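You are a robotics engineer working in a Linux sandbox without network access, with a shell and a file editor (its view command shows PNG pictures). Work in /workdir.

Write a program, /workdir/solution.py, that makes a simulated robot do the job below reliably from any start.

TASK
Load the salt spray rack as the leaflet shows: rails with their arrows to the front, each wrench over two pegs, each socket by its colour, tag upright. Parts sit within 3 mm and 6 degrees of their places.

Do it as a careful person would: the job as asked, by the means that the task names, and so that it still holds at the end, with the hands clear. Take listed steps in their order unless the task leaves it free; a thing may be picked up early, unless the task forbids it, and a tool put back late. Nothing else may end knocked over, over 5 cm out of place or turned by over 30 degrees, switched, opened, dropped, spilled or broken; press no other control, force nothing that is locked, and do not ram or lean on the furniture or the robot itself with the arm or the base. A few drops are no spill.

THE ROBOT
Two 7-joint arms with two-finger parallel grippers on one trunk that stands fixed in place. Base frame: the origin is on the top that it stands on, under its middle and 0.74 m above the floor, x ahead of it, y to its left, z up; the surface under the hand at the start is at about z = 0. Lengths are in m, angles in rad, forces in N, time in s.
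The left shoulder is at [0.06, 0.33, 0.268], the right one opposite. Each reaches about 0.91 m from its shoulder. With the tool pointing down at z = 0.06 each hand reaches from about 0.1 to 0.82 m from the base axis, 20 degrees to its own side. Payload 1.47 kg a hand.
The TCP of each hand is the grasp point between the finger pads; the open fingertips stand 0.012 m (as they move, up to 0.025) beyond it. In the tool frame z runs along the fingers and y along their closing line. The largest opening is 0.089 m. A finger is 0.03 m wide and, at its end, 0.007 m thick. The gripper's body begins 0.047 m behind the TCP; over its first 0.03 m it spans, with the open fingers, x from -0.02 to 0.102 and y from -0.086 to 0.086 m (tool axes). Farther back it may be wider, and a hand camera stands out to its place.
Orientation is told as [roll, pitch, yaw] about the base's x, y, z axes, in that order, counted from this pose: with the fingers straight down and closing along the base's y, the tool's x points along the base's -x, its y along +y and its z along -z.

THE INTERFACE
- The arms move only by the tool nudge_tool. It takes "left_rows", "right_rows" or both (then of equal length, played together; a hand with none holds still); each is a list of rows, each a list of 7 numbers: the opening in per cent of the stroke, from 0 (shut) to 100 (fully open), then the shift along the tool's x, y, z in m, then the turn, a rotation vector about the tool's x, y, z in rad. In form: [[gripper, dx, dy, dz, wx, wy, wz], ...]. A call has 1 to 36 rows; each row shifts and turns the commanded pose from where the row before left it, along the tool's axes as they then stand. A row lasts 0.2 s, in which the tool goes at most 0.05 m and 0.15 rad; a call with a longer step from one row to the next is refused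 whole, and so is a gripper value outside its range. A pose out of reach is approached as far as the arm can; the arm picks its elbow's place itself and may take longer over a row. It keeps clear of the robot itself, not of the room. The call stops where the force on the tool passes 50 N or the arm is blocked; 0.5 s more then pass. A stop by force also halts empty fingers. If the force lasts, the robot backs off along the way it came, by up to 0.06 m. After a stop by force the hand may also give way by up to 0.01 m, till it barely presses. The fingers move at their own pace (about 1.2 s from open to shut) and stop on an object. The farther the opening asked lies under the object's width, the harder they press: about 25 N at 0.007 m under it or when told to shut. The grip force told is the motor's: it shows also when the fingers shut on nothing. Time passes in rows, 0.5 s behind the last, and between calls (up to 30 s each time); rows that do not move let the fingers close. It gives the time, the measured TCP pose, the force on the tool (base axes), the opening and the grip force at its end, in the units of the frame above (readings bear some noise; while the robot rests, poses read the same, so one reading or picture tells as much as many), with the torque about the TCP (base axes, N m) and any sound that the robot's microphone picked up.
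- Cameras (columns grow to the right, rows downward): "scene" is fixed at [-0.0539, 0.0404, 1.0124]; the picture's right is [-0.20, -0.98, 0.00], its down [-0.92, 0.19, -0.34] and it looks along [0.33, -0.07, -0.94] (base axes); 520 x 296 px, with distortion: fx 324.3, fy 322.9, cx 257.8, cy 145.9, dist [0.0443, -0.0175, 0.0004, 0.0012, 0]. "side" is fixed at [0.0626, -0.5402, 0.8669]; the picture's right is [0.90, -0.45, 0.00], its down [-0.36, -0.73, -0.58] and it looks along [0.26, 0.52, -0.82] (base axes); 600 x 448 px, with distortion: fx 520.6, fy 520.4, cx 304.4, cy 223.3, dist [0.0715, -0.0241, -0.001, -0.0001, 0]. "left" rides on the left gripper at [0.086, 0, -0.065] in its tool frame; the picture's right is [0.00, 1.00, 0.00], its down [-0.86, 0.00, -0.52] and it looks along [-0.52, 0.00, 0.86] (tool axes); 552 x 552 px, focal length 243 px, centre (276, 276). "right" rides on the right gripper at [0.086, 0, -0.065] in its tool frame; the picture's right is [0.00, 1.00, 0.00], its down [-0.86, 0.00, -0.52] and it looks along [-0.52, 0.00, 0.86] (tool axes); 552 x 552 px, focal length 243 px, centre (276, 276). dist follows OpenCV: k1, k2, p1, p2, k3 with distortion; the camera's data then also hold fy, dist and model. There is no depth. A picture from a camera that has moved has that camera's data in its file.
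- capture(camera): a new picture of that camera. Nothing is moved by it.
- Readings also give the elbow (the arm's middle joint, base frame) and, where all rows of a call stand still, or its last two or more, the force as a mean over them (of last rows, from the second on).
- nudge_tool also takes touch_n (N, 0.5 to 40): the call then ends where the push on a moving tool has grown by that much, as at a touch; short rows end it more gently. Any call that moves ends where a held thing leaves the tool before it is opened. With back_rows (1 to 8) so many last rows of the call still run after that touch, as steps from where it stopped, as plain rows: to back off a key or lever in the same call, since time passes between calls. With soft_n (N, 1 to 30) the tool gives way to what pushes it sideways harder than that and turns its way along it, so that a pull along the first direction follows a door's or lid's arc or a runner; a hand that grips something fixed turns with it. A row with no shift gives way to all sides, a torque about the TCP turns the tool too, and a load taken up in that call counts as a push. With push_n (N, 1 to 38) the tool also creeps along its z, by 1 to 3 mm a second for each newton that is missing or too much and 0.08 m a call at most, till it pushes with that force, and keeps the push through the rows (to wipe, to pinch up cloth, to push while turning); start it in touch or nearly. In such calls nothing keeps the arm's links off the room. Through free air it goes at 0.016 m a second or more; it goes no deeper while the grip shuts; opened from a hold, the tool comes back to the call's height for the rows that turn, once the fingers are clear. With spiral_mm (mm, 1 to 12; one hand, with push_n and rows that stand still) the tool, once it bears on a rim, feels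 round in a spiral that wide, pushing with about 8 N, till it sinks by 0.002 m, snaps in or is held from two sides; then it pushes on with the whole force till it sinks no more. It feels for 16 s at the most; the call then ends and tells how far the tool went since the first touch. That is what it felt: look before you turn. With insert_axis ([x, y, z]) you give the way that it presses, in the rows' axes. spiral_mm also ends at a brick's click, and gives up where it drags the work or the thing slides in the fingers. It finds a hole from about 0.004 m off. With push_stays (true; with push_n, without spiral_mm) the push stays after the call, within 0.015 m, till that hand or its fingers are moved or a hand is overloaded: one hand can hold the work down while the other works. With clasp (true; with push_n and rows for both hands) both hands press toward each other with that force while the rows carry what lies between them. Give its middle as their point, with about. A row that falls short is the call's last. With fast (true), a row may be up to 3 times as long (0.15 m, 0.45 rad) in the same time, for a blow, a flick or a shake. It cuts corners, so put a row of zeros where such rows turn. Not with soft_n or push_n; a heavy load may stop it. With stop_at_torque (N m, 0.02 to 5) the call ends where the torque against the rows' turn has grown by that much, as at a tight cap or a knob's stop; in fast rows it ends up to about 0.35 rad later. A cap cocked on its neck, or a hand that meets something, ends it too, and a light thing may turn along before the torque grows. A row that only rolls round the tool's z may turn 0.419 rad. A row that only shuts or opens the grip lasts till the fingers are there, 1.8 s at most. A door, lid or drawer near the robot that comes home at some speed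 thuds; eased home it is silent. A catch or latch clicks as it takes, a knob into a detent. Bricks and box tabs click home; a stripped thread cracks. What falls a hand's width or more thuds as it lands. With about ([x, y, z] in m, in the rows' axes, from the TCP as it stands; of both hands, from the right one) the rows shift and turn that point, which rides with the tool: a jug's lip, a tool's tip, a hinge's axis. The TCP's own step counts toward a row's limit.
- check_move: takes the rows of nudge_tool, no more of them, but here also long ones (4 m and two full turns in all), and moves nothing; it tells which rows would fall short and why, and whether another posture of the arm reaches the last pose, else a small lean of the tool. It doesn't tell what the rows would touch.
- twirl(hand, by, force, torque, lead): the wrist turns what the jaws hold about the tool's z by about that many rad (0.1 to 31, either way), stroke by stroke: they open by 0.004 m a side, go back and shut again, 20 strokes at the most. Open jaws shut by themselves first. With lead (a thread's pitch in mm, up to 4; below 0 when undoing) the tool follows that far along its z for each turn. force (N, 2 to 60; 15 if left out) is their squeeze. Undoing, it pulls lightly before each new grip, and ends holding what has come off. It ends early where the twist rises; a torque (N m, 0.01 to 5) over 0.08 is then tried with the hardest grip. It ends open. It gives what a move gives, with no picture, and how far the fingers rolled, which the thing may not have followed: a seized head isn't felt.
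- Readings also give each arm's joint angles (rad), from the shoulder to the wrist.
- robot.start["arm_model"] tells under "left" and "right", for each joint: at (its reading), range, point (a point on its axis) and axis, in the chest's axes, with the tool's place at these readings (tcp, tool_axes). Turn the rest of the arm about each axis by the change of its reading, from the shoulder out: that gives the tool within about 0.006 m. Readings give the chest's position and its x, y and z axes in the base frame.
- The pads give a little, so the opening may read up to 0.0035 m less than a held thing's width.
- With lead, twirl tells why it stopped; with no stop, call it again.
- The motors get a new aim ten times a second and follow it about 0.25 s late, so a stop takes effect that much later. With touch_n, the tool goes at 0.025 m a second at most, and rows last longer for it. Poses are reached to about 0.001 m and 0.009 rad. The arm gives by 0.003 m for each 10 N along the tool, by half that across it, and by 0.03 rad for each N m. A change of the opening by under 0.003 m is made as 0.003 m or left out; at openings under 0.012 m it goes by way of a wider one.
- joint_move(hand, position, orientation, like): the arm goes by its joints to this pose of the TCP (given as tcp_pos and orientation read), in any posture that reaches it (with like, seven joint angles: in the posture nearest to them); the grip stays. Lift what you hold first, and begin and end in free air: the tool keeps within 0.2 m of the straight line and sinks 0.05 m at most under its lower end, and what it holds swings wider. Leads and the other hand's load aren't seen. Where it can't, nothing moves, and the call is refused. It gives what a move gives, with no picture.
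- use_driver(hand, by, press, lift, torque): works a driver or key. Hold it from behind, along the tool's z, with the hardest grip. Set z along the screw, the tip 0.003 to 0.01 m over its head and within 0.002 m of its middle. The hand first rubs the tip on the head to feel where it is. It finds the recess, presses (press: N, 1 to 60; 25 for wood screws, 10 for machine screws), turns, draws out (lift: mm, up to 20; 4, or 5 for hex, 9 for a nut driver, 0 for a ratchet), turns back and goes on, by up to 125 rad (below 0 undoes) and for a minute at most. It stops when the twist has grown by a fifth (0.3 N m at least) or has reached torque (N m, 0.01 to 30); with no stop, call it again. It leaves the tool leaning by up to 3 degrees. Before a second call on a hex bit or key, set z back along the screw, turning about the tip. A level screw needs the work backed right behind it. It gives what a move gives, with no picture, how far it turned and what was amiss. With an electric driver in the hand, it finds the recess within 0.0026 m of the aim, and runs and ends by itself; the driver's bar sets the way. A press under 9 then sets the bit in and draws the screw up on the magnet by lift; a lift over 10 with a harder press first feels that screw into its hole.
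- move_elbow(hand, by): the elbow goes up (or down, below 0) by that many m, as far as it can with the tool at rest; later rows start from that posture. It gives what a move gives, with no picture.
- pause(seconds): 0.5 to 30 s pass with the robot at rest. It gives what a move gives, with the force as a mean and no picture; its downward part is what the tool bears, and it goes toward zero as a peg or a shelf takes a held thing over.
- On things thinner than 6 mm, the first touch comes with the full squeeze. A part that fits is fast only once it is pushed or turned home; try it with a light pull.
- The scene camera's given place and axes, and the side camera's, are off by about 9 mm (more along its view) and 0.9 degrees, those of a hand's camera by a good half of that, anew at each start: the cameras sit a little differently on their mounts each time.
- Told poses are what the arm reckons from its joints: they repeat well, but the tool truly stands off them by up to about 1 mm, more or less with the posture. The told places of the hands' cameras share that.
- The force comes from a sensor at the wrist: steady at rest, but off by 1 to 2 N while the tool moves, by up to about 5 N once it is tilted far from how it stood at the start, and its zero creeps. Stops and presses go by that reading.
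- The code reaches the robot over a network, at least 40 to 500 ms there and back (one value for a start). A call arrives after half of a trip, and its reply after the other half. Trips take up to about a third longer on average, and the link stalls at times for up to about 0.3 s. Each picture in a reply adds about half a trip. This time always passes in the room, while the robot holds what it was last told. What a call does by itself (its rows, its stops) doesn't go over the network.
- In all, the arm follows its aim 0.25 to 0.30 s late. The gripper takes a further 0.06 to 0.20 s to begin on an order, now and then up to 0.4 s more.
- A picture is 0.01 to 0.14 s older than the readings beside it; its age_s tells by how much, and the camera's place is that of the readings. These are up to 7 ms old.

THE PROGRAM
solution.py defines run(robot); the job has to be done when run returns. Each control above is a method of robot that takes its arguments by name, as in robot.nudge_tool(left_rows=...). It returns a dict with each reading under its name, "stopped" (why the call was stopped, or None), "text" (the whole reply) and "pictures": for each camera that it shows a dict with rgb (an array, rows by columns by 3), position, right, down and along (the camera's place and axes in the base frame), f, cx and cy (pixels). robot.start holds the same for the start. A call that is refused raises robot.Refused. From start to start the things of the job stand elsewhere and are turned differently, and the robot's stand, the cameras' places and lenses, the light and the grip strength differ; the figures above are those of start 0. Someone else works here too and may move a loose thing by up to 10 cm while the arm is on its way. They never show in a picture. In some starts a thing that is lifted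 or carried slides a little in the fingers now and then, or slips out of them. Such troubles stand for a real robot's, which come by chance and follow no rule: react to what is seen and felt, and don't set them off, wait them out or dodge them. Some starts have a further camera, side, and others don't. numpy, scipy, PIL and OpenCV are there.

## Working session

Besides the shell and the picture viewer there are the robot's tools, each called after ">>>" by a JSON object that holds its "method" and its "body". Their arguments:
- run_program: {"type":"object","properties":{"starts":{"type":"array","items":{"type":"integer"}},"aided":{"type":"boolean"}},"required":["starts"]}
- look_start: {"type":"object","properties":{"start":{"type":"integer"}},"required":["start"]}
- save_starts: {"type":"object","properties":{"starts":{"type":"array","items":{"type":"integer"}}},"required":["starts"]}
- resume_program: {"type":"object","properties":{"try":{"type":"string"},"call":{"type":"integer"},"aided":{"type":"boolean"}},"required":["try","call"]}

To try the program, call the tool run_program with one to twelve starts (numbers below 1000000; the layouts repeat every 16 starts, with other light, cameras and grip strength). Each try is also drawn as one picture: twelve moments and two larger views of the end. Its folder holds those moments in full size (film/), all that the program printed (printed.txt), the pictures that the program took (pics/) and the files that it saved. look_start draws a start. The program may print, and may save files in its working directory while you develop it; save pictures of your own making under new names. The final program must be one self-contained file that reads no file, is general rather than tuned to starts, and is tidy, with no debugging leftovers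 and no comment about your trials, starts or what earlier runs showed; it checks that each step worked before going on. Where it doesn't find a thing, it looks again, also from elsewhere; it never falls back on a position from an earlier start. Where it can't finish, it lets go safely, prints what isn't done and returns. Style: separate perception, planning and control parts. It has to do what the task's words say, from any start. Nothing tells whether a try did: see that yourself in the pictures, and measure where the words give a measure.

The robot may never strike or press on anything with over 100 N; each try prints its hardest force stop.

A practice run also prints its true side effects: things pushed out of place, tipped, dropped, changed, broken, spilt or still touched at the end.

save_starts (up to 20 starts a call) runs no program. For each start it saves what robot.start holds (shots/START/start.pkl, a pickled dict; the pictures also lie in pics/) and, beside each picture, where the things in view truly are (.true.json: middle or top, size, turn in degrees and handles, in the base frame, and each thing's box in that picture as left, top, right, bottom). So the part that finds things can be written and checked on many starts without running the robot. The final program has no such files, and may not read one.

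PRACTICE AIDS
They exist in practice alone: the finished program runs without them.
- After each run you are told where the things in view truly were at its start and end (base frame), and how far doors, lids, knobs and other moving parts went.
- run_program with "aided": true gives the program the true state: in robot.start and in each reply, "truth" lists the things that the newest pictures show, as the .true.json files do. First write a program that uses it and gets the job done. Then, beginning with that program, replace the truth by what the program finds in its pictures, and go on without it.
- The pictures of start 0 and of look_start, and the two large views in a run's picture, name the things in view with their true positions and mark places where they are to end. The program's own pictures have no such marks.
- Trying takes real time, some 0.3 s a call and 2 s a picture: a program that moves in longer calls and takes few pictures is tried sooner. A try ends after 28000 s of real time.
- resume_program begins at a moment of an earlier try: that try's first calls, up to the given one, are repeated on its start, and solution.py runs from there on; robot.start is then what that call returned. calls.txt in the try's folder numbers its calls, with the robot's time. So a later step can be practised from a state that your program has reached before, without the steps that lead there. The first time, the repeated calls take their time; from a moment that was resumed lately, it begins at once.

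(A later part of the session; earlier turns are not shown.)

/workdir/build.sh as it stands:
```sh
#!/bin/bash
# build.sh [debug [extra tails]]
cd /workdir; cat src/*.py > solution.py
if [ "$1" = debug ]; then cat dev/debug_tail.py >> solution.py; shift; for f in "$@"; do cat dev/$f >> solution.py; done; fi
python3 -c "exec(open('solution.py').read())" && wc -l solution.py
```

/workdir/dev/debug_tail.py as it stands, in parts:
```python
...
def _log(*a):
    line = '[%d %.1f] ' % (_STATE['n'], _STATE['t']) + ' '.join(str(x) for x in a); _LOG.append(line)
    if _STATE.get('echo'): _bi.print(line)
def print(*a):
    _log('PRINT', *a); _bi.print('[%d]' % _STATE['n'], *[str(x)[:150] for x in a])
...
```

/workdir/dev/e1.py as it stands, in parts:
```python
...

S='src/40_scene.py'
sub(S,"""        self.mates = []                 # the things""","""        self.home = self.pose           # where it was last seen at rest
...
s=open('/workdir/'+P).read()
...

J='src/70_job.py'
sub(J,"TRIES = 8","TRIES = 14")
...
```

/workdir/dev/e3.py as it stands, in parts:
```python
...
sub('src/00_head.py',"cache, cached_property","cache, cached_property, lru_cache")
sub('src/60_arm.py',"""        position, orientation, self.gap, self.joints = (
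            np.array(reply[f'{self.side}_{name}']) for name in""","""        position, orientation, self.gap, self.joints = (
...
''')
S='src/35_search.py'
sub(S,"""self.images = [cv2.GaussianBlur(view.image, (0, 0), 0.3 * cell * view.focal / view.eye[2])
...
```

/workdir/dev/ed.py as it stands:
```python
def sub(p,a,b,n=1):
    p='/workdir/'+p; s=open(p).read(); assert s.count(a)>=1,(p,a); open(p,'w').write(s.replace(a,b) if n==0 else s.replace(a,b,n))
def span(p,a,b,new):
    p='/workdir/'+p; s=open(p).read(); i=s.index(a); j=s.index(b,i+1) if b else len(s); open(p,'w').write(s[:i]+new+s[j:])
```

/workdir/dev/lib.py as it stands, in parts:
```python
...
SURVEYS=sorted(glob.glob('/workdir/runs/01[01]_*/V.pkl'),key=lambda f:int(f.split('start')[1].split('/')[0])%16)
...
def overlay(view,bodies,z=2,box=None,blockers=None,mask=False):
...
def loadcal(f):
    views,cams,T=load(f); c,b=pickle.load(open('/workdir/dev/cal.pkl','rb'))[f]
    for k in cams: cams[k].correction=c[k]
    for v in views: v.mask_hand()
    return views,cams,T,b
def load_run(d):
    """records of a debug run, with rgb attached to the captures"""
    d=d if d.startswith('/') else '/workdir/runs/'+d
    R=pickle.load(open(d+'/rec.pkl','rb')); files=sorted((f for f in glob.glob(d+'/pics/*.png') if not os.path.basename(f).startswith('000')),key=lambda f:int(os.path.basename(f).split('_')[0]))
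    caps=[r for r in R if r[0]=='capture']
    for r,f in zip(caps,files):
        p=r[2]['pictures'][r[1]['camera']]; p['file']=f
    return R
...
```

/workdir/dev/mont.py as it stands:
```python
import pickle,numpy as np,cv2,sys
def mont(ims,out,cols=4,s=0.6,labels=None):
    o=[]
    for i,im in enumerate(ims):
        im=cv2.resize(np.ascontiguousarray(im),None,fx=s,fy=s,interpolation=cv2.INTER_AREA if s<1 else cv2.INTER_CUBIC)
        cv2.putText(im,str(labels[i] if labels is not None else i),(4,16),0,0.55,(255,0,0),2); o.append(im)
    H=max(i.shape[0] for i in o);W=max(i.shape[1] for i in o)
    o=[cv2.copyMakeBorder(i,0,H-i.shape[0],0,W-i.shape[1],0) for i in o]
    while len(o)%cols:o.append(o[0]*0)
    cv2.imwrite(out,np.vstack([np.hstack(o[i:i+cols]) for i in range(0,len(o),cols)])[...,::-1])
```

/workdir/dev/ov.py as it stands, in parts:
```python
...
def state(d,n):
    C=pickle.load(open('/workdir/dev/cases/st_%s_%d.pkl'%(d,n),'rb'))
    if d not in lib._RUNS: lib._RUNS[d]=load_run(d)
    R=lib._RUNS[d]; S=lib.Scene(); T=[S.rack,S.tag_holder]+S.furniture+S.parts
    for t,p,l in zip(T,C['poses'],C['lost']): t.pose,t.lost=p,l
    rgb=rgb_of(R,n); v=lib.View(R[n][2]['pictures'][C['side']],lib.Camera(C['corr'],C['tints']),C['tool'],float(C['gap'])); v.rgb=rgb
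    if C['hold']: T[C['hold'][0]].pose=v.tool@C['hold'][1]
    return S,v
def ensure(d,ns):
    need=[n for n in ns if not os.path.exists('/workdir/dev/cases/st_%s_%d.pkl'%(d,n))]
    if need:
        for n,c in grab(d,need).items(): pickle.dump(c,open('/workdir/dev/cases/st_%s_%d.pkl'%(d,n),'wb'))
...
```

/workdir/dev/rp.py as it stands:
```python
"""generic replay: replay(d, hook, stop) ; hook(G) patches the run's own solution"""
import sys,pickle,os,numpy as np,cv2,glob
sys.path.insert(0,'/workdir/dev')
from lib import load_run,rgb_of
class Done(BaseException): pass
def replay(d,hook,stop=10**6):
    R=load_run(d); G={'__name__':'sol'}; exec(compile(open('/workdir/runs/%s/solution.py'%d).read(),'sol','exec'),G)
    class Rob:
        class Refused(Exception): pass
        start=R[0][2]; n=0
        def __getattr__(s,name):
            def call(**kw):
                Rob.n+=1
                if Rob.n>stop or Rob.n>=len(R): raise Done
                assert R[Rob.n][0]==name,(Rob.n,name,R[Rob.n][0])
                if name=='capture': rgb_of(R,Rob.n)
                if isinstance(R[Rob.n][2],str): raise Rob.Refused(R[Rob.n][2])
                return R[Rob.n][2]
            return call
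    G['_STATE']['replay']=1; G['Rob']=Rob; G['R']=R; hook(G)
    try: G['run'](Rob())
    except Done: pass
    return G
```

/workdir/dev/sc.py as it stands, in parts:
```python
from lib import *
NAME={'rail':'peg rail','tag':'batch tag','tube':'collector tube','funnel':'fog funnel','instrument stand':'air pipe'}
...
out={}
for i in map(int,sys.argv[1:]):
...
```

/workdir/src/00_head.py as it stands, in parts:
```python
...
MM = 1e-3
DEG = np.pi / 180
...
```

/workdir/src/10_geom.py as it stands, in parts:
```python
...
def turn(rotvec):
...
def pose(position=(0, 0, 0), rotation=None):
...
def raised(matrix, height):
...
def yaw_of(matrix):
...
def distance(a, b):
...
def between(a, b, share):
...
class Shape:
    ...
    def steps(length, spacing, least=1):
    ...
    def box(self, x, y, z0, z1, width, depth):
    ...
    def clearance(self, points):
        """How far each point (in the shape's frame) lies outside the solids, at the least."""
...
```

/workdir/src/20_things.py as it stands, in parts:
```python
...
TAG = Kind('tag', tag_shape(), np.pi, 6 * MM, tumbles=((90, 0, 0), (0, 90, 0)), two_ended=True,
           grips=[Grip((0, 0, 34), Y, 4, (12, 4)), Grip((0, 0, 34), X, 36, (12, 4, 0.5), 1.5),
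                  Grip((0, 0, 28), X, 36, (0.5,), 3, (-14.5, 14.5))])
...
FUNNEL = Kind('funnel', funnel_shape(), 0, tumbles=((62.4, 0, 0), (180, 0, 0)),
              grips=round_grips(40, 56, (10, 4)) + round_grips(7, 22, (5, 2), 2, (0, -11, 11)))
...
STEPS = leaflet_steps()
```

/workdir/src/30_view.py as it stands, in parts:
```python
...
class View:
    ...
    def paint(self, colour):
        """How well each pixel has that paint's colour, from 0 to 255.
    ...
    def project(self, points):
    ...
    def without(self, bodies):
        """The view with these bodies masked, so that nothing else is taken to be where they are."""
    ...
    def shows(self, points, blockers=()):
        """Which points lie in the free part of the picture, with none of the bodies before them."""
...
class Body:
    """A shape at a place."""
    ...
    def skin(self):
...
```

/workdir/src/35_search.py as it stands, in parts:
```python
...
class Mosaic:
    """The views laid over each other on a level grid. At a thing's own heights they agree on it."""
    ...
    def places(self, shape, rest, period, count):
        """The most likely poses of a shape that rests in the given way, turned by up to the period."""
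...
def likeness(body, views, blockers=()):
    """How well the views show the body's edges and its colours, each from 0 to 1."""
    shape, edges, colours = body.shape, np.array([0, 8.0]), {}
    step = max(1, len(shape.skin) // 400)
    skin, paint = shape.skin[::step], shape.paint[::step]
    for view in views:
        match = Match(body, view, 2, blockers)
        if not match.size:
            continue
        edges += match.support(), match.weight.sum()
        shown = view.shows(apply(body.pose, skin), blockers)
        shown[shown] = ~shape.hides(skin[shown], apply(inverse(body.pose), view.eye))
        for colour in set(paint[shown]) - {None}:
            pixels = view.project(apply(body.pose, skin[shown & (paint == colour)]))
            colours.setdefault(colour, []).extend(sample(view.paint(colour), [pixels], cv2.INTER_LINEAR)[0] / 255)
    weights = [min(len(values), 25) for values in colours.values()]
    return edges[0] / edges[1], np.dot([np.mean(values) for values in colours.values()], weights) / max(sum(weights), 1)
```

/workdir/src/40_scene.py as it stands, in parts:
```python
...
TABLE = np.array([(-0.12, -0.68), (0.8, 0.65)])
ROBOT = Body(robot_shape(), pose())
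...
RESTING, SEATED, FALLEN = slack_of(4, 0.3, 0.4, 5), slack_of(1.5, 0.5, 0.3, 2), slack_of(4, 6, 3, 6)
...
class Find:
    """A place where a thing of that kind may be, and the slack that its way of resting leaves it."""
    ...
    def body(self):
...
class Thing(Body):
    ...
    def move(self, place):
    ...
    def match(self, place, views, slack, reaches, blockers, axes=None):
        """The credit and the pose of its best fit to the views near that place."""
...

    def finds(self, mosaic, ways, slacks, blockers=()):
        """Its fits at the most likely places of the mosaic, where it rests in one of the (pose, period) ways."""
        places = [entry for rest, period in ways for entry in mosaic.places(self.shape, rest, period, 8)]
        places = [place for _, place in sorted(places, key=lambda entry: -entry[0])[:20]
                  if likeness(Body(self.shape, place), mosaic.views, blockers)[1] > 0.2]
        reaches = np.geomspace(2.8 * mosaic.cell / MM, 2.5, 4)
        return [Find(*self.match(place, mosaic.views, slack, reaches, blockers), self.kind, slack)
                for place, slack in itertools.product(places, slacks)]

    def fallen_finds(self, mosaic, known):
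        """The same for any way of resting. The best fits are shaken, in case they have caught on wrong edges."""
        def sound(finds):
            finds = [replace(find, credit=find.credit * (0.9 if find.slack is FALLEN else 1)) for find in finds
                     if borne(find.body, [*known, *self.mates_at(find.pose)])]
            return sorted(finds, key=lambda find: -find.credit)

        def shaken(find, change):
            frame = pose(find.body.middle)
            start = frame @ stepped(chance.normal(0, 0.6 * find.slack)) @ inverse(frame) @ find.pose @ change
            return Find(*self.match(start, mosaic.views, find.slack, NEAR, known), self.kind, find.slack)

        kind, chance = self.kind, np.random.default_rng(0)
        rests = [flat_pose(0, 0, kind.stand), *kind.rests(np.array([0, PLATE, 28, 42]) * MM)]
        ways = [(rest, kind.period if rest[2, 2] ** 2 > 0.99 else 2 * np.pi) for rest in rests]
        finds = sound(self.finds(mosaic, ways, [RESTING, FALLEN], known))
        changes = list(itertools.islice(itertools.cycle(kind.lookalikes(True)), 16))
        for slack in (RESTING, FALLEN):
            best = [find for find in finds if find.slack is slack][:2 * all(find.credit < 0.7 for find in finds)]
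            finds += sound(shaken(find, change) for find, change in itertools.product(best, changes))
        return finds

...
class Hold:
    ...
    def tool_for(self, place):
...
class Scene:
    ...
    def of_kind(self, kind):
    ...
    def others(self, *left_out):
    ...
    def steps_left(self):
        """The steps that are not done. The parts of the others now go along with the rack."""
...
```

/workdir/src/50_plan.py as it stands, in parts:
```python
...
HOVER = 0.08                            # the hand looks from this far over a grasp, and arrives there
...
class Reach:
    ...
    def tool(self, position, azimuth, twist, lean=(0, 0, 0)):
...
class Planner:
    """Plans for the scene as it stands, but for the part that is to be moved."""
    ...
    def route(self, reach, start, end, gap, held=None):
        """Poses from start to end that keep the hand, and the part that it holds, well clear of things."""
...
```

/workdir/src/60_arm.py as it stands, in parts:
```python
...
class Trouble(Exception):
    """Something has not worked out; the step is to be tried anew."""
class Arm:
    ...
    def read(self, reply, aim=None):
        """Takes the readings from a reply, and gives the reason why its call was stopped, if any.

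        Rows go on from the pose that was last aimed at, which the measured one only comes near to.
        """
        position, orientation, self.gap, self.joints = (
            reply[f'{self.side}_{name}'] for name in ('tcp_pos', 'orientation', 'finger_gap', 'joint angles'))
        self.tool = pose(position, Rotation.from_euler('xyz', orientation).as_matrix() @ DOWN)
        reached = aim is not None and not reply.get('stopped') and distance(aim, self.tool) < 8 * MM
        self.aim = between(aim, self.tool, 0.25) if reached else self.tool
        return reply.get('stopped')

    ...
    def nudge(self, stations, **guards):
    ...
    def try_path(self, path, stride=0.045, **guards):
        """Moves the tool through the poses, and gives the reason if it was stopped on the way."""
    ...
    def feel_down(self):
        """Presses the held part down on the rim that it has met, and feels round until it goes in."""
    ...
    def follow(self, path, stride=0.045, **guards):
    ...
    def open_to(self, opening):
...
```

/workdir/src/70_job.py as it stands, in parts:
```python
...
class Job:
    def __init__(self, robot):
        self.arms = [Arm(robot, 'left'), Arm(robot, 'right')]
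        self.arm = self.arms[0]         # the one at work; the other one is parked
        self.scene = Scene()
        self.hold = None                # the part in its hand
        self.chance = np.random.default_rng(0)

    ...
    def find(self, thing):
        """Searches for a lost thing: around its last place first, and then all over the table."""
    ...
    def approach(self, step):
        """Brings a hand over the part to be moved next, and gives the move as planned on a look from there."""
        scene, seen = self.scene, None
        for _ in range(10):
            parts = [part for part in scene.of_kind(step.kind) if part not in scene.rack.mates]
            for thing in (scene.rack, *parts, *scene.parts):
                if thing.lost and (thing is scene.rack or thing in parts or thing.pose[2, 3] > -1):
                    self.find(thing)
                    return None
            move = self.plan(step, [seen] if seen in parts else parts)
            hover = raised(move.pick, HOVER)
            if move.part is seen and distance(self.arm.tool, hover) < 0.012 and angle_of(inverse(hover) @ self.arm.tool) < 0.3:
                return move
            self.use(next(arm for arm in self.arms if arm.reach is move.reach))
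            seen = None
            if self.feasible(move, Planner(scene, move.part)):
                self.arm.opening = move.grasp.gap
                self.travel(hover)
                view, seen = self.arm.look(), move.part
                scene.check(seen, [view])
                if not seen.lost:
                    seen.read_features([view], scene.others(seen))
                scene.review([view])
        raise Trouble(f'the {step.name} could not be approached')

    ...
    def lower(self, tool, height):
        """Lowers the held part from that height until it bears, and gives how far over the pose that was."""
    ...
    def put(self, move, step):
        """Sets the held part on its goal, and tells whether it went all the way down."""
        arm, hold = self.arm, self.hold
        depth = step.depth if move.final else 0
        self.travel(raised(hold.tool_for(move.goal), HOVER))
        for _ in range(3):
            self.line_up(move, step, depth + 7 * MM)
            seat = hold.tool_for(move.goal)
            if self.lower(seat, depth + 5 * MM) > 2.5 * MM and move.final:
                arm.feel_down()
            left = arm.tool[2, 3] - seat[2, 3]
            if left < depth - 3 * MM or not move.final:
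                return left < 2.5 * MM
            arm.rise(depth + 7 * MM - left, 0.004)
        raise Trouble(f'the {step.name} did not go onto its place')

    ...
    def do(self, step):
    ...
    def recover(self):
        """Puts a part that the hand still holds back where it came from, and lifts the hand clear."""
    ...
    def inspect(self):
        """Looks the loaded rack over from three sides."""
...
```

View /workdir/v/a.png

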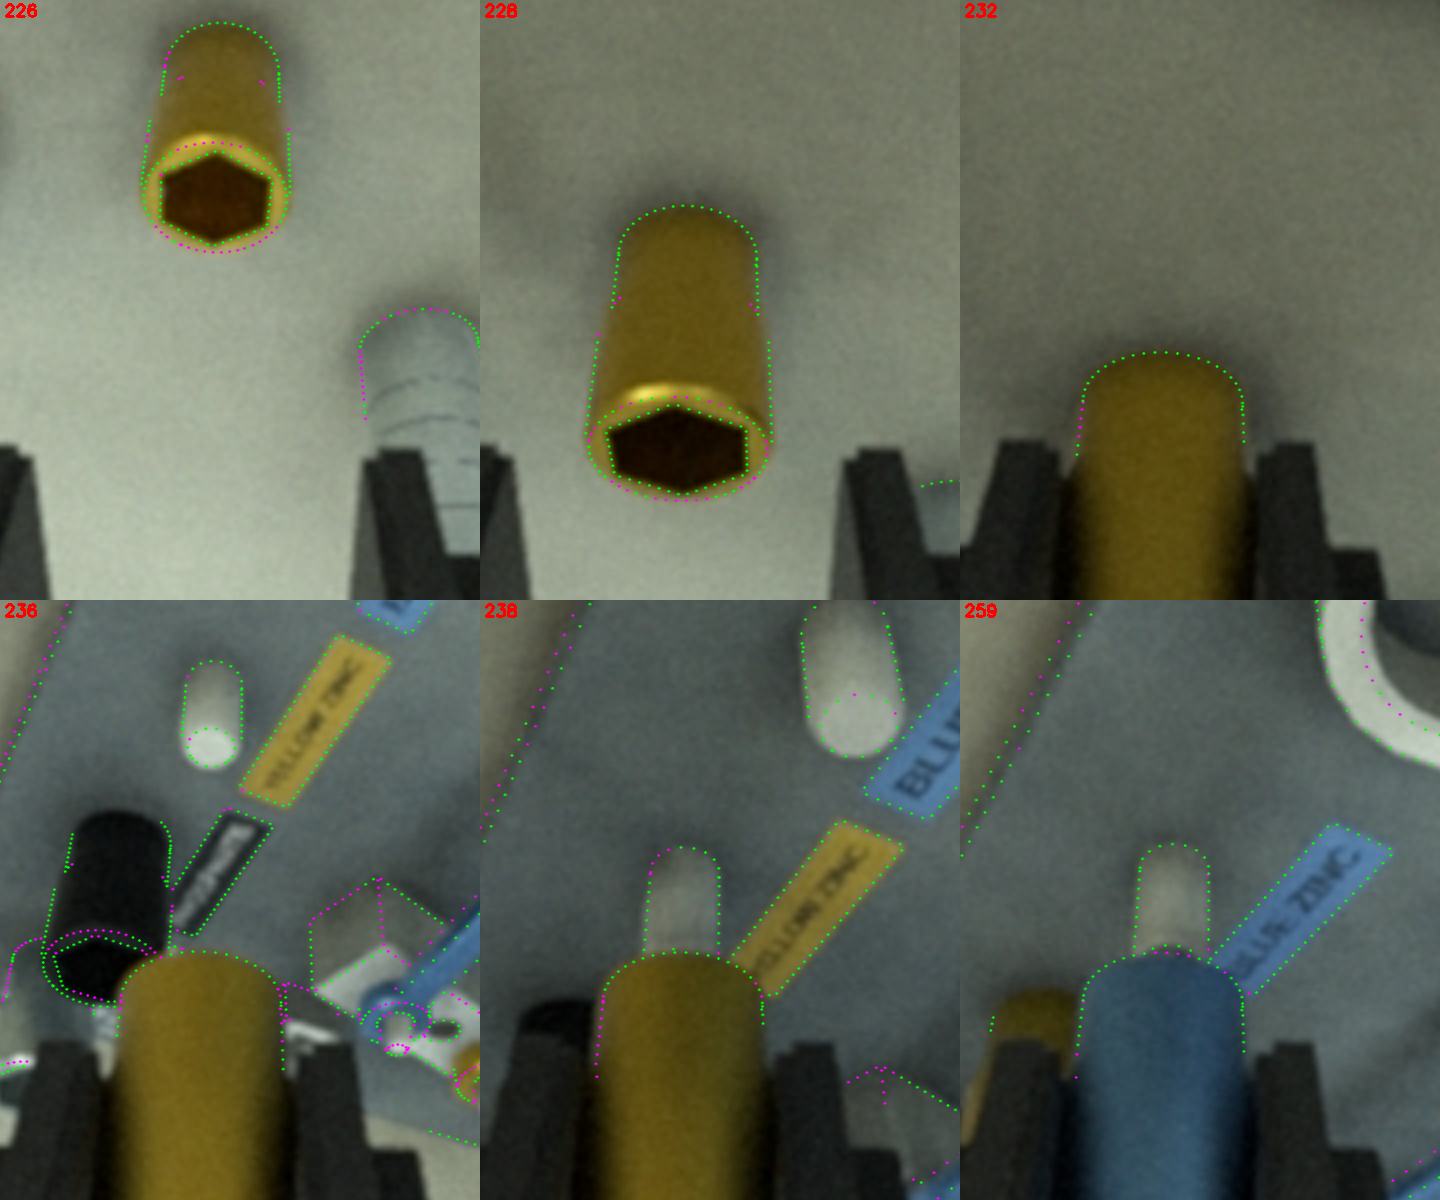

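```bash
cd /workdir && grep -E "^\[(22[4-9]|23[0-9]|24[0-4]|259|26[0-5]) " runs/015_start44/log.txt | grep -vE "match (blue|gold) socket 0... 3" | cut -c1-135; cd dev; cat > a.py <<'E'
from lib import *
R=load_run('015_start44')
for n in (198,199,237,239,240,241,258,260,261):
    r=R[n][2]; print(n,r['left_tcp_pos'],r['left_orientation'],r['left_wrist_force'],r['left_finger_gap'],[l for l in r['text'].split('\n') if 'since the first' in l or 'felt' in l or 'stopped' in l][:2])
E
python3 a.py | cut -c1-260
```

```text
[226 569.2] plan gold socket 1 final cost 0.76 gap 38 lean 16/15 tw -0.5/-0.3 [0.238, 0.205, 0.042]
[230 580.3]    path left  err [-0.21  0.16  0.24 -0.34  0.14  0.12] gap 38.6
[232 581.7]    match gold socket 0.58 2 [ 0.28  1.11  0.06 -0.05 -0.02  1.28]
[232 581.7] picked gold socket gap 23.8 [   6.43   -0.58   42.42   37.63 -160.72   -5.38]
[236 589.2]    hold True [ 0.   -0.39  0.    0.   -0.   -0.06] 0.61
[236 589.2]    match rack 0.66 3 [-0.08  0.24 -0.71 -0.05 -0.1   0.16]
[238 593.6]    hold True [-0.    0.84 -0.   -0.    0.    0.04] 0.60
[238 593.6]    match rack 0.50 3 [ 0.01 -0.47 -0.34 -0.03 -0.12  0.02]
[239 597.0]    path left STOP err [ 0.1  -1.35 23.25  0.13 -0.21 -0.02] gap 23.8
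[239 597.0]    lower left 19.3
[240 603.2] STOPPED nudge_tool stopped in row 3 (left hand): it sank and bears again, or is held from two sides; the commanded pose is 
[240 603.2]    path left STOP err [ -1.3    3.6  -20.7   -0.91  -0.48  -0.11] gap 23.8
[240 603.2]    feel [ -1.3    3.6  -20.7   -0.91  -0.48  -0.11]
[244 609.0]    match rack 0.60 3 [-0.    0.05 -0.57  0.01 -0.03 -0.03]
[244 609.0] let go gold socket [  -0.13    0.59    0.01   -0.33   -0.41 -178.37]
[244 609.0] plan blue socket 1 final cost 0.71 gap 38 lean 15/15 tw -0.5/-0.2 [0.289, 0.239, 0.042]
[259 641.1]    hold True [-0.    0.38 -0.   -0.    0.    0.01] 0.59
[259 641.1]    match rack 0.57 3 [-0.24 -0.32 -0.32  0.16 -0.27  0.07]
[260 645.0]    path left STOP err [ 0.56 -0.6  22.32  0.25  0.19  0.29] gap 23.8
[260 645.0]    lower left 18.3
[261 663.8]    path left  err [ -0.4    3.4  -21.    -0.16  -0.29   0.81] gap 23.8
[261 663.8]    feel [ -0.4    3.4  -21.    -0.16  -0.29   0.81]
[263 667.8]    path left  err [-2.17  0.4  -4.07 -0.02  0.04 -0.03] gap 37.8
[264 669.6]    path left  err [-1.63  0.4  -3.06 -0.02  0.03 -0.02] gap 88.5
[265 669.6]    match rack 0.52 3 [-0.7   1.05 -0.37  0.08 -0.08  0.16]
[265 669.6] let go blue socket [-1.28  0.45  0.01  0.03  0.16 63.28]
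[265 669.6] plan tag 1 final cost 0.46 gap 17 lean 0/0 tw -1.6/-0.9 [0.4, 0.334, 0.052]
198 [0.4144, 0.1085, 0.0619] [-0.009, -0.26, 2.15] [-0.2, 0.8, -1.4] 0.0238 ["stopped in row 16 (left hand): the force on the tool changed by as much as was asked; the commanded pose now lies on the row's line, as far along as the tool got"]
199 [0.4124, 0.1096, 0.0549] [0.002, -0.239, 2.14] [6.6, -4.2, 3.4] 0.0238 ['the left tool went since the first touch: [-0.0024, 0.0009, -0.0011]']
237 [0.4141, 0.0125, 0.0831] [-0.002, -0.266, 2.053] [0.5, 0.0, -0.9] 0.0238 []
239 [0.4149, 0.0115, 0.0757] [-0.002, -0.266, 2.053] [0.5, 0.2, 0.0] 0.0238 ["stopped in row 9 (left hand): the force on the tool changed by as much as was asked; the commanded pose now lies on the row's line, as far along as the tool got"]
240 [0.4136, 0.0151, 0.055] [-0.002, -0.248, 2.051] [0.3, 0.1, 0.2] 0.0238 ['the left tool went since the first touch: [-0.0016, 0.0043, -0.0202]', 'stopped in row 3 (left hand): it sank and bears again, or is held from two sides; the commanded pose is now the
241 [0.4143, 0.0145, 0.0549] [0.0, -0.248, 2.051] [0.1, 0.2, -0.3] 0.0378 []
258 [0.4163, -0.0351, 0.0841] [-0.005, -0.269, 2.103] [0.1, 0.0, -1.0] 0.0238 []
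260 [0.4163, -0.0361, 0.075] [-0.004, -0.279, 2.112] [-0.1, 0.2, -1.1] 0.0238 ["stopped in row 9 (left hand): the force on the tool changed by as much as was asked; the commanded pose now lies on the row's line, as far along as the tool got"]
261 [0.4159, -0.0327, 0.054] [-0.007, -0.274, 2.127] [-0.3, 2.3, 7.8] 0.0238 ['the left tool went since the first touch: [-0.0003, 0.0021, -0.0019]']
```

```bash
cd /workdir/dev && export OMP_NUM_THREADS=1 && cat > a.py <<'E'
from ov import *
from lib import *
d='015_start44'; ns=[38,41,43,45]; R=load_run(d); ns=[n for n in range(36,50) if R[n][0]=='capture']; ensure(d,ns); ims=[]
for n in ns:
    S,v=state(d,n); tag=S.of_kind(TAG)[0]; o=S.others(tag); print(n,likeness(tag,[v],o),v.shows(tag.skin,o).mean())
    u=v.project(tag.middle).astype(int); box=(max(0,u[0]-35),max(0,u[1]-35),u[0]+35,u[1]+35)
    ims+=[overlay(v,[tag],4,box,o)]
    ims+=[cv2.resize(np.dstack([v.paint('gold')]*3)[box[1]:box[3],box[0]:box[2]],None,fx=4,fy=4)]
mont(ims,'/workdir/v/a.png',4,1)
E
python3 a.py
```

```text
38 (np.float64(0.5803768731945673), np.float64(0.18091337800943166)) 0.7412935323383084
41 (np.float64(0.5503438973099821), np.float64(0.549207467418105)) 0.7412935323383084
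43 (np.float64(0.38299427807678343), np.float64(0.9592508798391151)) 0.7412935323383084
45 (np.float64(0.6649178904525593), np.float64(0.9084894292912696)) 0.7412935323383084
49 (np.float64(0.5747332887183549), np.float64(0.1893451720310766)) 0.7412935323383084
```

View /workdir/v/a.png

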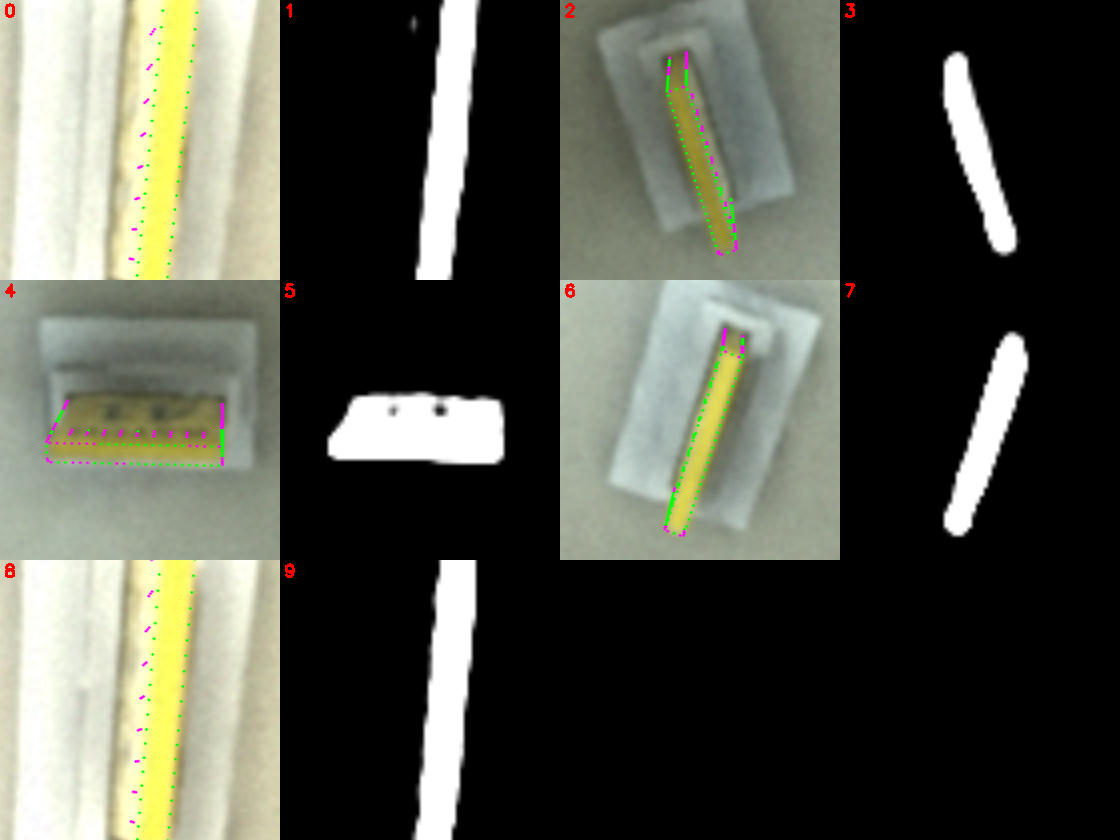

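```bash
cd /workdir && cat > dev/e4.py <<'E'
from ed import *
S='src/35_search.py'
sub(S,"""            colours.setdefault(colour""","""            cells = pixels // (shape.grain * MM * view.focal / np.linalg.norm(body.middle - view.eye))
            pixels = pixels[np.unique(cells @ (1, 1e4), return_index=True)[1]]      # faces count as large as they look
            colours.setdefault(colour""")
sub(S,"min(len(values), 25)","min(len(values), 15)")
A='src/60_arm.py'
sub(A,"""        reached = aim is not None and not reply.get('stopped') and distance(aim, self.tool) < 8 * MM
        self.aim = between(aim, self.tool, 0.25) if reached else self.tool
""","""        miss = np.inf if aim is None or reply.get('stopped') else distance(aim, self.tool)
        self.aim = between(aim, self.tool, 0.25 if miss < 1.7 * MM else 0.8) if miss < 8 * MM else self.tool
""")
J='src/70_job.py'
sub(J,"""            if self.lower(seat, depth + 5 * MM) > 2.5 * MM and move.final:
                arm.feel_down()
""","""            if self.lower(seat, depth + 5 * MM) > 2.5 * MM and move.final:
                arm.try_path([pose((*arm.aim[:2, 3], seat[2, 3]), seat)], 0.001, touch_n=7)
                if arm.tool[2, 3] - seat[2, 3] > depth - 3 * MM:
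                    arm.feel_down()
""")
sub(J,"""            for thing in (scene.rack, *parts, *scene.parts):
                if thing.lost and (thing is scene.rack or thing in parts or thing.pose[2, 3] > -1):
                    self.find(thing)
""","""            for thing in (scene.rack, *parts, *(part for part in scene.parts if (step, part) not in self.sought)):
                if thing.lost:
                    self.sought.add((step, thing))
                    self.find(thing)
""")
sub(J,"        self.chance =","        self.sought = set()             # the other parts that a step has already searched for\n        self.chance =")
E
cd dev && python3 e4.py && cd .. && cat > dev/inject.py <<'E'

# ---------------- INJECTED DROPS (test only) ----------------
_ODDS = {'rail': 0.5, 'wrench': 0.4, 'socket': 0.5, 'tag': 1, 'tube': 1, 'funnel': 1}
_ROUTE = 0.25
_put = Job.put
def _put_or_drop(s, move, step):
    if not hasattr(s, 'rng'): s.rng = np.random.default_rng(int(abs(s.scene.rack.pose[0, 3]) * 1e9) % 100000); s.seen = set()
    rng, arm = s.rng, s.arm
    if step in s.seen or (s.seen.add(step) or rng.random() > _ODDS[step.kind.name.split()[-1]]): return _put(s, move, step)
    if rng.random() < _ROUTE:
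        path = Planner(s.scene, s.hold.part).route(arm.reach, arm.aim, raised(s.hold.tool_for(move.goal), HOVER), arm.gap, s.hold.pose)
        arm.follow(path[:rng.integers(1, len(path))]); how = 'route'
    else:
        h = rng.uniform(-0.05, 0.03); arm.follow([raised(arm.aim, h)], 0.02); how = 'lift %.0f' % (h / MM + 80)
    v = np.r_[rng.normal(0, 0.004, 2), 0.006]; w = rng.normal(0, 0.03, 3); a = arm.aim
    _log('DROP', step.name, how, (arm.tool[:3, 3] / MM).round())
    arm.opening = arm.gap + 7 * MM
    arm.nudge([pose(a[:3, 3] + k * v, turn(k * w) @ a[:3, :3]) for k in (1, 2, 3, 3, 3)])
    arm.open_to(0)
    raise Trouble('DROPPED ' + step.name)
Job.put = _put_or_drop
def _load(self):
    tries, inspected = dict.fromkeys(STEPS, 0), False
    while (steps := [s for s in self.scene.steps_left() if tries[s] < 9 and not (s.kind is FUNNEL and tries[STEPS[-2]] >= 9)]) or not inspected:
        try:
            if steps:
                step, inspected = steps[0], False
                tries[step] += 1
                self.do(step)
            else:
                inspected = True
                self.inspect()
        except Trouble as trouble:
            (_log if 'DROPPED' in str(trouble) else print)(f'{trouble}'[:70])
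            self.recover()
Job.load = _load
E
cd dev; export OMP_NUM_THREADS=1; (python3 sc.py 0 2 4 6 > /tmp/s1.txt & python3 sc.py 1 3 5 7 > /tmp/s2.txt; wait); cat /tmp/s1.txt /tmp/s2.txt | cut -c1-330; cd ..; ./build.sh debug inject.py
```

```text
0 8+17s  | lel 1.3 0.56 | ins 0.8 0.73 | fuh 0.3 0.82 | wrr 1.3 0.72 | rar 0.5 0.72 | rar 0.6 0.70 | blw 1.1 0.69 | gow 0.7 0.68 | blw 0.6 0.69 | siw 0.8 0.64 | sis 0.4 0.61 | bls 0.5 0.66 | gos 0.4 0.72 | bls 0.4 0.71 | tat 0.6 0.56 | tut 0.6 0.62 | fuf 0.7 0.69
2 7+22s  | lel 2.1 0.59 | ins 0.5 0.67 | fuh 0.1 0.82 | wrr 1.2 0.68 | rar 0.5 0.75 | rar 0.4 0.73 | blw 1.1 0.68 | gow 1.4 0.66 | blw 1.1 0.66 | siw 1.3 0.59 | sis 0.5 0.63 | bls 0.7 0.69 | gos 0.5 0.72 | bls 0.2 0.70 | tat 0.9 0.57 | tut 0.7 0.66 | fuf 0.7 0.68
4 9+22s  | lel 629.7 0.49 | ins 0.9 0.73 | fuh 0.4 0.85 | wrr 0.4 0.74 | rar 0.8 0.75 | rar 0.8 0.74 | blw 0.4 0.72 | gow 1.1 0.67 | blw 0.7 0.66 | siw 1.4 0.66 | sis 0.3 0.64 | bls 1.0 0.68 | gos 0.7 0.70 | bls 0.6 0.72 | tat 0.7 0.62 | LOST tube | fuf 0.9 0.74
6 7+21s  | lel 2.0 0.67 | ins 0.7 0.70 | fuh nan 0.87 | wrr 0.6 0.73 | rar 1.1 0.79 | rar 0.8 0.78 | blw 1.1 0.72 | gow 0.9 0.72 | blw 0.6 0.71 | siw 0.9 0.67 | sis 0.7 0.71 | bls 1.1 0.76 | gos 1.1 0.80 | bls 0.8 0.79 | tat 0.8 0.65 | tut 0.5 0.75 | fuf 0.3 0.81
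1 8+17s  | lel 1.3 0.60 | ins 1.1 0.66 | fuh 0.7 0.86 | wrr 1.1 0.73 | rar 1.0 0.80 | rar 0.9 0.75 | blw 0.6 0.69 | gow 0.7 0.67 | blw 1.2 0.66 | siw 1.0 0.68 | sis 0.8 0.57 | bls 0.4 0.70 | gos 1.0 0.72 | bls 0.6 0.74 | tat 1.1 0.59 | tut 0.7 0.76 | fuf 0.9 0.74
3 6+24s  | lel 2.4 0.57 | ins 0.8 0.69 | fuh 1.2 0.82 | wrr 0.4 0.72 | rar 0.8 0.75 | rar 1.3 0.75 | blw 1.2 0.66 | gow 1.0 0.65 | blw 1.1 0.62 | siw 1.1 0.59 | sis 0.5 0.54 | bls 1.0 0.63 | gos 0.9 0.69 | bls 0.7 0.66 | tat 1.2 0.64 | tut 0.6 0.65 | fuf 1.2 0.67
5 7+23s  | lel nan 0.63 | ins 0.8 0.73 | fuh 0.4 0.89 | wrr 0.2 0.78 | rar 0.2 0.81 | rar 0.3 0.80 | blw 0.7 0.75 | gow 0.3 0.74 | blw 0.1 0.76 | siw 0.3 0.70 | sis 0.4 0.67 | bls 0.8 0.78 | gos 0.4 0.77 | bls 0.4 0.76 | tat 0.7 0.65 | tut 0.2 0.77 | fuf 0.4 0.79
7 7+25s  | lel 1.2 0.60 | ins 0.5 0.72 | fuh 0.9 0.81 | wrr 0.2 0.68 | rar 0.9 0.69 | rar 1.3 0.62 | blw 0.4 0.64 | gow 0.6 0.69 | blw 0.4 0.62 | siw 0.4 0.63 | sis 0.6 0.58 | bls 1.1 0.61 | gos 0.9 0.67 | bls 0.8 0.69 | tat 0.4 0.55 | tut 2.0 0.64 | fuf 1.4 0.67
1931 solution.py
```

```bash
cd /workdir/dev && export OMP_NUM_THREADS=1 && cat > a.py <<'E'
from lib import *
for i in map(int,sys.argv[1:]):
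    views,cams,T,bp=loadcal(SURVEYS[i]); S=Scene(); S.rack.pose=bp; S.rack.lost=False
    t=[t for t in T if t['name']=='leaflet']; print(i,[(x['centre'],x['yaw']) for x in t])
    L=S.furniture[0]; known=[ROBOT,S.rack]; M=Mosaic([v.without(known) for v in views],TABLE,6*MM)
    for sc,pl in M.places(L.shape,pose(),2*np.pi,8):
        lk=likeness(Body(L.shape,pl),M.views); c,p=L.match(pl,M.views,RESTING,np.geomspace(16.8,2.5,4),())
        print('  %.2f'%sc,(Body(L.shape,p).middle/MM).round()[:2],round(yaw_of(p)/DEG),np.round(lk,2),np.round(likeness(Body(L.shape,p),M.views),2),'%.2f'%c)
E
python3 a.py 4 0
```

```text
4 [([0.627, -0.22, 0.133], -90.0)]
  0.63 [ 628. -221.] -90 [0.4  0.59] [0.57 0.59] 0.56
  0.37 [43. 16.] -90 [0.42 0.22] [0.74 0.46] 0.57
  0.32 [688. 442.] 93 [0.03 0.  ] [0.02 0.  ] 0.00
  0.32 [682. 373.] 82 [0.02 0.  ] [0.04 0.  ] 0.00
  0.32 [ 43. 383.] -90 [0.05 0.  ] [0.5  0.18] 0.15
  0.32 [682. 414.] 91 [0.04 0.  ] [0.03 0.  ] 0.00
  0.31 [686. 170.] 87 [0.04 0.  ] [0.04 0.  ] 0.00
  0.31 [686. 221.] 93 [0.05 0.  ] [0.09 0.  ] 0.00
0 [([0.557, -0.006, 0.133], -88.0)]
  0.57 [556.  -7.] -88 [0.41 0.52] [0.56 0.69] 0.56
  0.38 [563. 207.] 85 [0.15 0.  ] [0.35 0.5 ] 0.30
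  0.37 [ 595. -340.] 85 [0.05 0.  ] [0.07 0.  ] 0.00
  0.36 [413. -31.] 107 [0.16 0.37] [0.18 0.38] 0.11
  0.36 [580. 388.] 89 [0.04 0.  ] [0.1 0. ] 0.00
  0.35 [ 585. -392.] 91 [0.02 0.  ] [0.06 0.  ] 0.00
  0.35 [576. 327.] 88 [0.01 0.  ] [0.12 0.  ] 0.00
  0.34 [ 539. -283.] 112 [0.13 0.42] [0.14 0.38] 0.09
```

```bash
cd /workdir && cat > dev/e5.py <<'E'
from ed import *
S='src/40_scene.py'
span(S,"    def finds(self","    def fallen_finds",'''    def finds(self, mosaic, ways, slacks, blockers=()):
        """Its fits at the most likely places of the mosaic, where it rests in one of the (pose, period) ways."""
        def may_be(body):
            return (ROBOT.shape.clearance(body.skin[::5]).min() > -4 * MM
                    and likeness(body, mosaic.views, blockers)[1] > 0.2)

        places = [entry for rest, period in ways for entry in mosaic.places(self.shape, rest, period, 8)]
        places = sorted(places, key=lambda entry: -entry[0])[:20]
        least = 0.6 * places[0][0] * (len(ways) == 1)
        places = [place for score, place in places if score > least and may_be(Body(self.shape, place))]
        reaches = np.geomspace(2.8 * mosaic.cell / MM, 2.5, 4)
        return [Find(*self.match(place, mosaic.views, slack, reaches, blockers), self.kind, slack)
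                for place, slack in itertools.product(places, slacks)]

''')
E
cd dev && python3 e5.py; export OMP_NUM_THREADS=1; (python3 sc.py 4 8 10 12 14 > /tmp/s1.txt & python3 sc.py 9 11 13 7 > /tmp/s2.txt; wait); cat /tmp/s1.txt /tmp/s2.txt | cut -c1-330; cd ..; ./build.sh debug inject.py
```

```text
4 8+21s  | lel 1.3 0.56 | ins 0.9 0.73 | fuh 0.4 0.85 | wrr 0.4 0.74 | rar 0.8 0.75 | rar 0.8 0.74 | blw 0.4 0.72 | gow 1.1 0.67 | blw 0.7 0.66 | siw 1.4 0.66 | sis 0.3 0.64 | bls 1.0 0.68 | gos 0.7 0.70 | bls 0.6 0.72 | tat 0.7 0.62 | tut 0.6 0.70 | fuf 0.9 0.74
8 8+23s  | lel 1.9 0.58 | ins 1.3 0.73 | fuh 1.6 0.83 | wrr 0.8 0.67 | rar 1.5 0.72 | rar 1.9 0.71 | blw 1.0 0.63 | gow 1.9 0.64 | blw 1.1 0.64 | siw 1.1 0.60 | sis 0.9 0.62 | bls 1.9 0.69 | gos 1.4 0.73 | bls 1.7 0.74 | tat 2.1 0.66 | tut 1.3 0.64 | fuf 1.6 0.74
10 9+23s  | lel 2.5 0.58 | ins 0.6 0.69 | fuh 0.5 0.86 | wrr 0.7 0.70 | rar 0.3 0.75 | rar 0.4 0.71 | blw 0.2 0.71 | gow 0.7 0.68 | blw 0.5 0.67 | siw 0.7 0.64 | sis 1.7 0.62 | bls 1.0 0.72 | gos 1.0 0.71 | bls 0.7 0.74 | tat 0.4 0.60 | tut 0.8 0.71 | fuf 1.5 0.70
12 9+26s  | lel 1.3 0.56 | ins 1.0 0.62 | fuh 0.3 0.84 | wrr 1.1 0.67 | rar 0.4 0.79 | rar 0.9 0.74 | blw 1.1 0.66 | gow 0.7 0.66 | blw 1.1 0.62 | siw 1.3 0.56 | sis 0.7 0.63 | bls 0.7 0.69 | gos 0.7 0.72 | bls 0.6 0.70 | tat 0.1 0.64 | tut 0.4 0.72 | fuf 0.5 0.71
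14 9+25s  | lel 3.7 0.53 | ins 0.7 0.73 | fuh nan 0.86 | wrr 1.1 0.74 | rar 0.1 0.81 | rar 0.3 0.77 | blw 0.2 0.74 | gow 0.7 0.72 | blw 0.3 0.70 | siw 0.9 0.65 | sis 0.6 0.63 | bls 0.3 0.75 | gos 0.2 0.75 | bls 0.5 0.75 | tat 0.1 0.67 | tut 0.4 0.76 | fuf 1.0 0.72
9 9+22s  | lel 1.1 0.58 | ins 1.0 0.75 | fuh 0.5 0.86 | wrr 0.3 0.72 | rar 0.9 0.79 | rar 0.5 0.79 | blw 0.4 0.74 | gow 0.7 0.71 | blw 1.0 0.73 | siw 0.8 0.67 | sis 0.0 0.68 | bls 0.5 0.75 | gos 0.3 0.77 | bls 0.5 0.79 | tat 0.4 0.63 | tut 0.7 0.73 | fuf 0.4 0.79
11 8+25s  | lel 1.6 0.62 | ins 0.5 0.72 | fuh 0.7 0.80 | wrr 0.9 0.70 | rar 0.8 0.71 | rar 1.0 0.71 | blw 0.6 0.71 | gow 0.9 0.67 | blw 0.4 0.69 | siw 0.7 0.63 | sis 0.5 0.62 | bls 1.0 0.66 | gos 1.0 0.72 | bls 0.8 0.67 | tat 0.8 0.64 | tut 0.8 0.63 | fuf 0.7 0.71
13 9+22s  | lel 0.6 0.68 | ins 2.0 0.74 | fuh nan 0.80 | wrr 0.4 0.75 | rar 1.4 0.79 | rar 0.8 0.76 | blw 1.2 0.73 | gow 0.9 0.72 | blw 0.9 0.72 | siw 0.7 0.65 | sis 0.6 0.67 | bls 1.1 0.74 | gos 0.4 0.75 | bls 0.9 0.76 | tat 1.2 0.62 | tut 1.2 0.74 | fuf 0.4 0.80
7 9+26s  | lel 1.2 0.60 | ins 0.5 0.72 | fuh 0.9 0.81 | wrr 0.2 0.68 | rar 0.9 0.69 | rar 1.3 0.62 | blw 0.4 0.64 | gow 0.6 0.69 | blw 0.4 0.62 | siw 0.4 0.63 | sis 0.6 0.58 | bls 1.1 0.61 | gos 0.9 0.67 | bls 0.8 0.69 | tat 0.4 0.55 | tut 2.0 0.64 | fuf 1.4 0.67
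1936 solution.py
```

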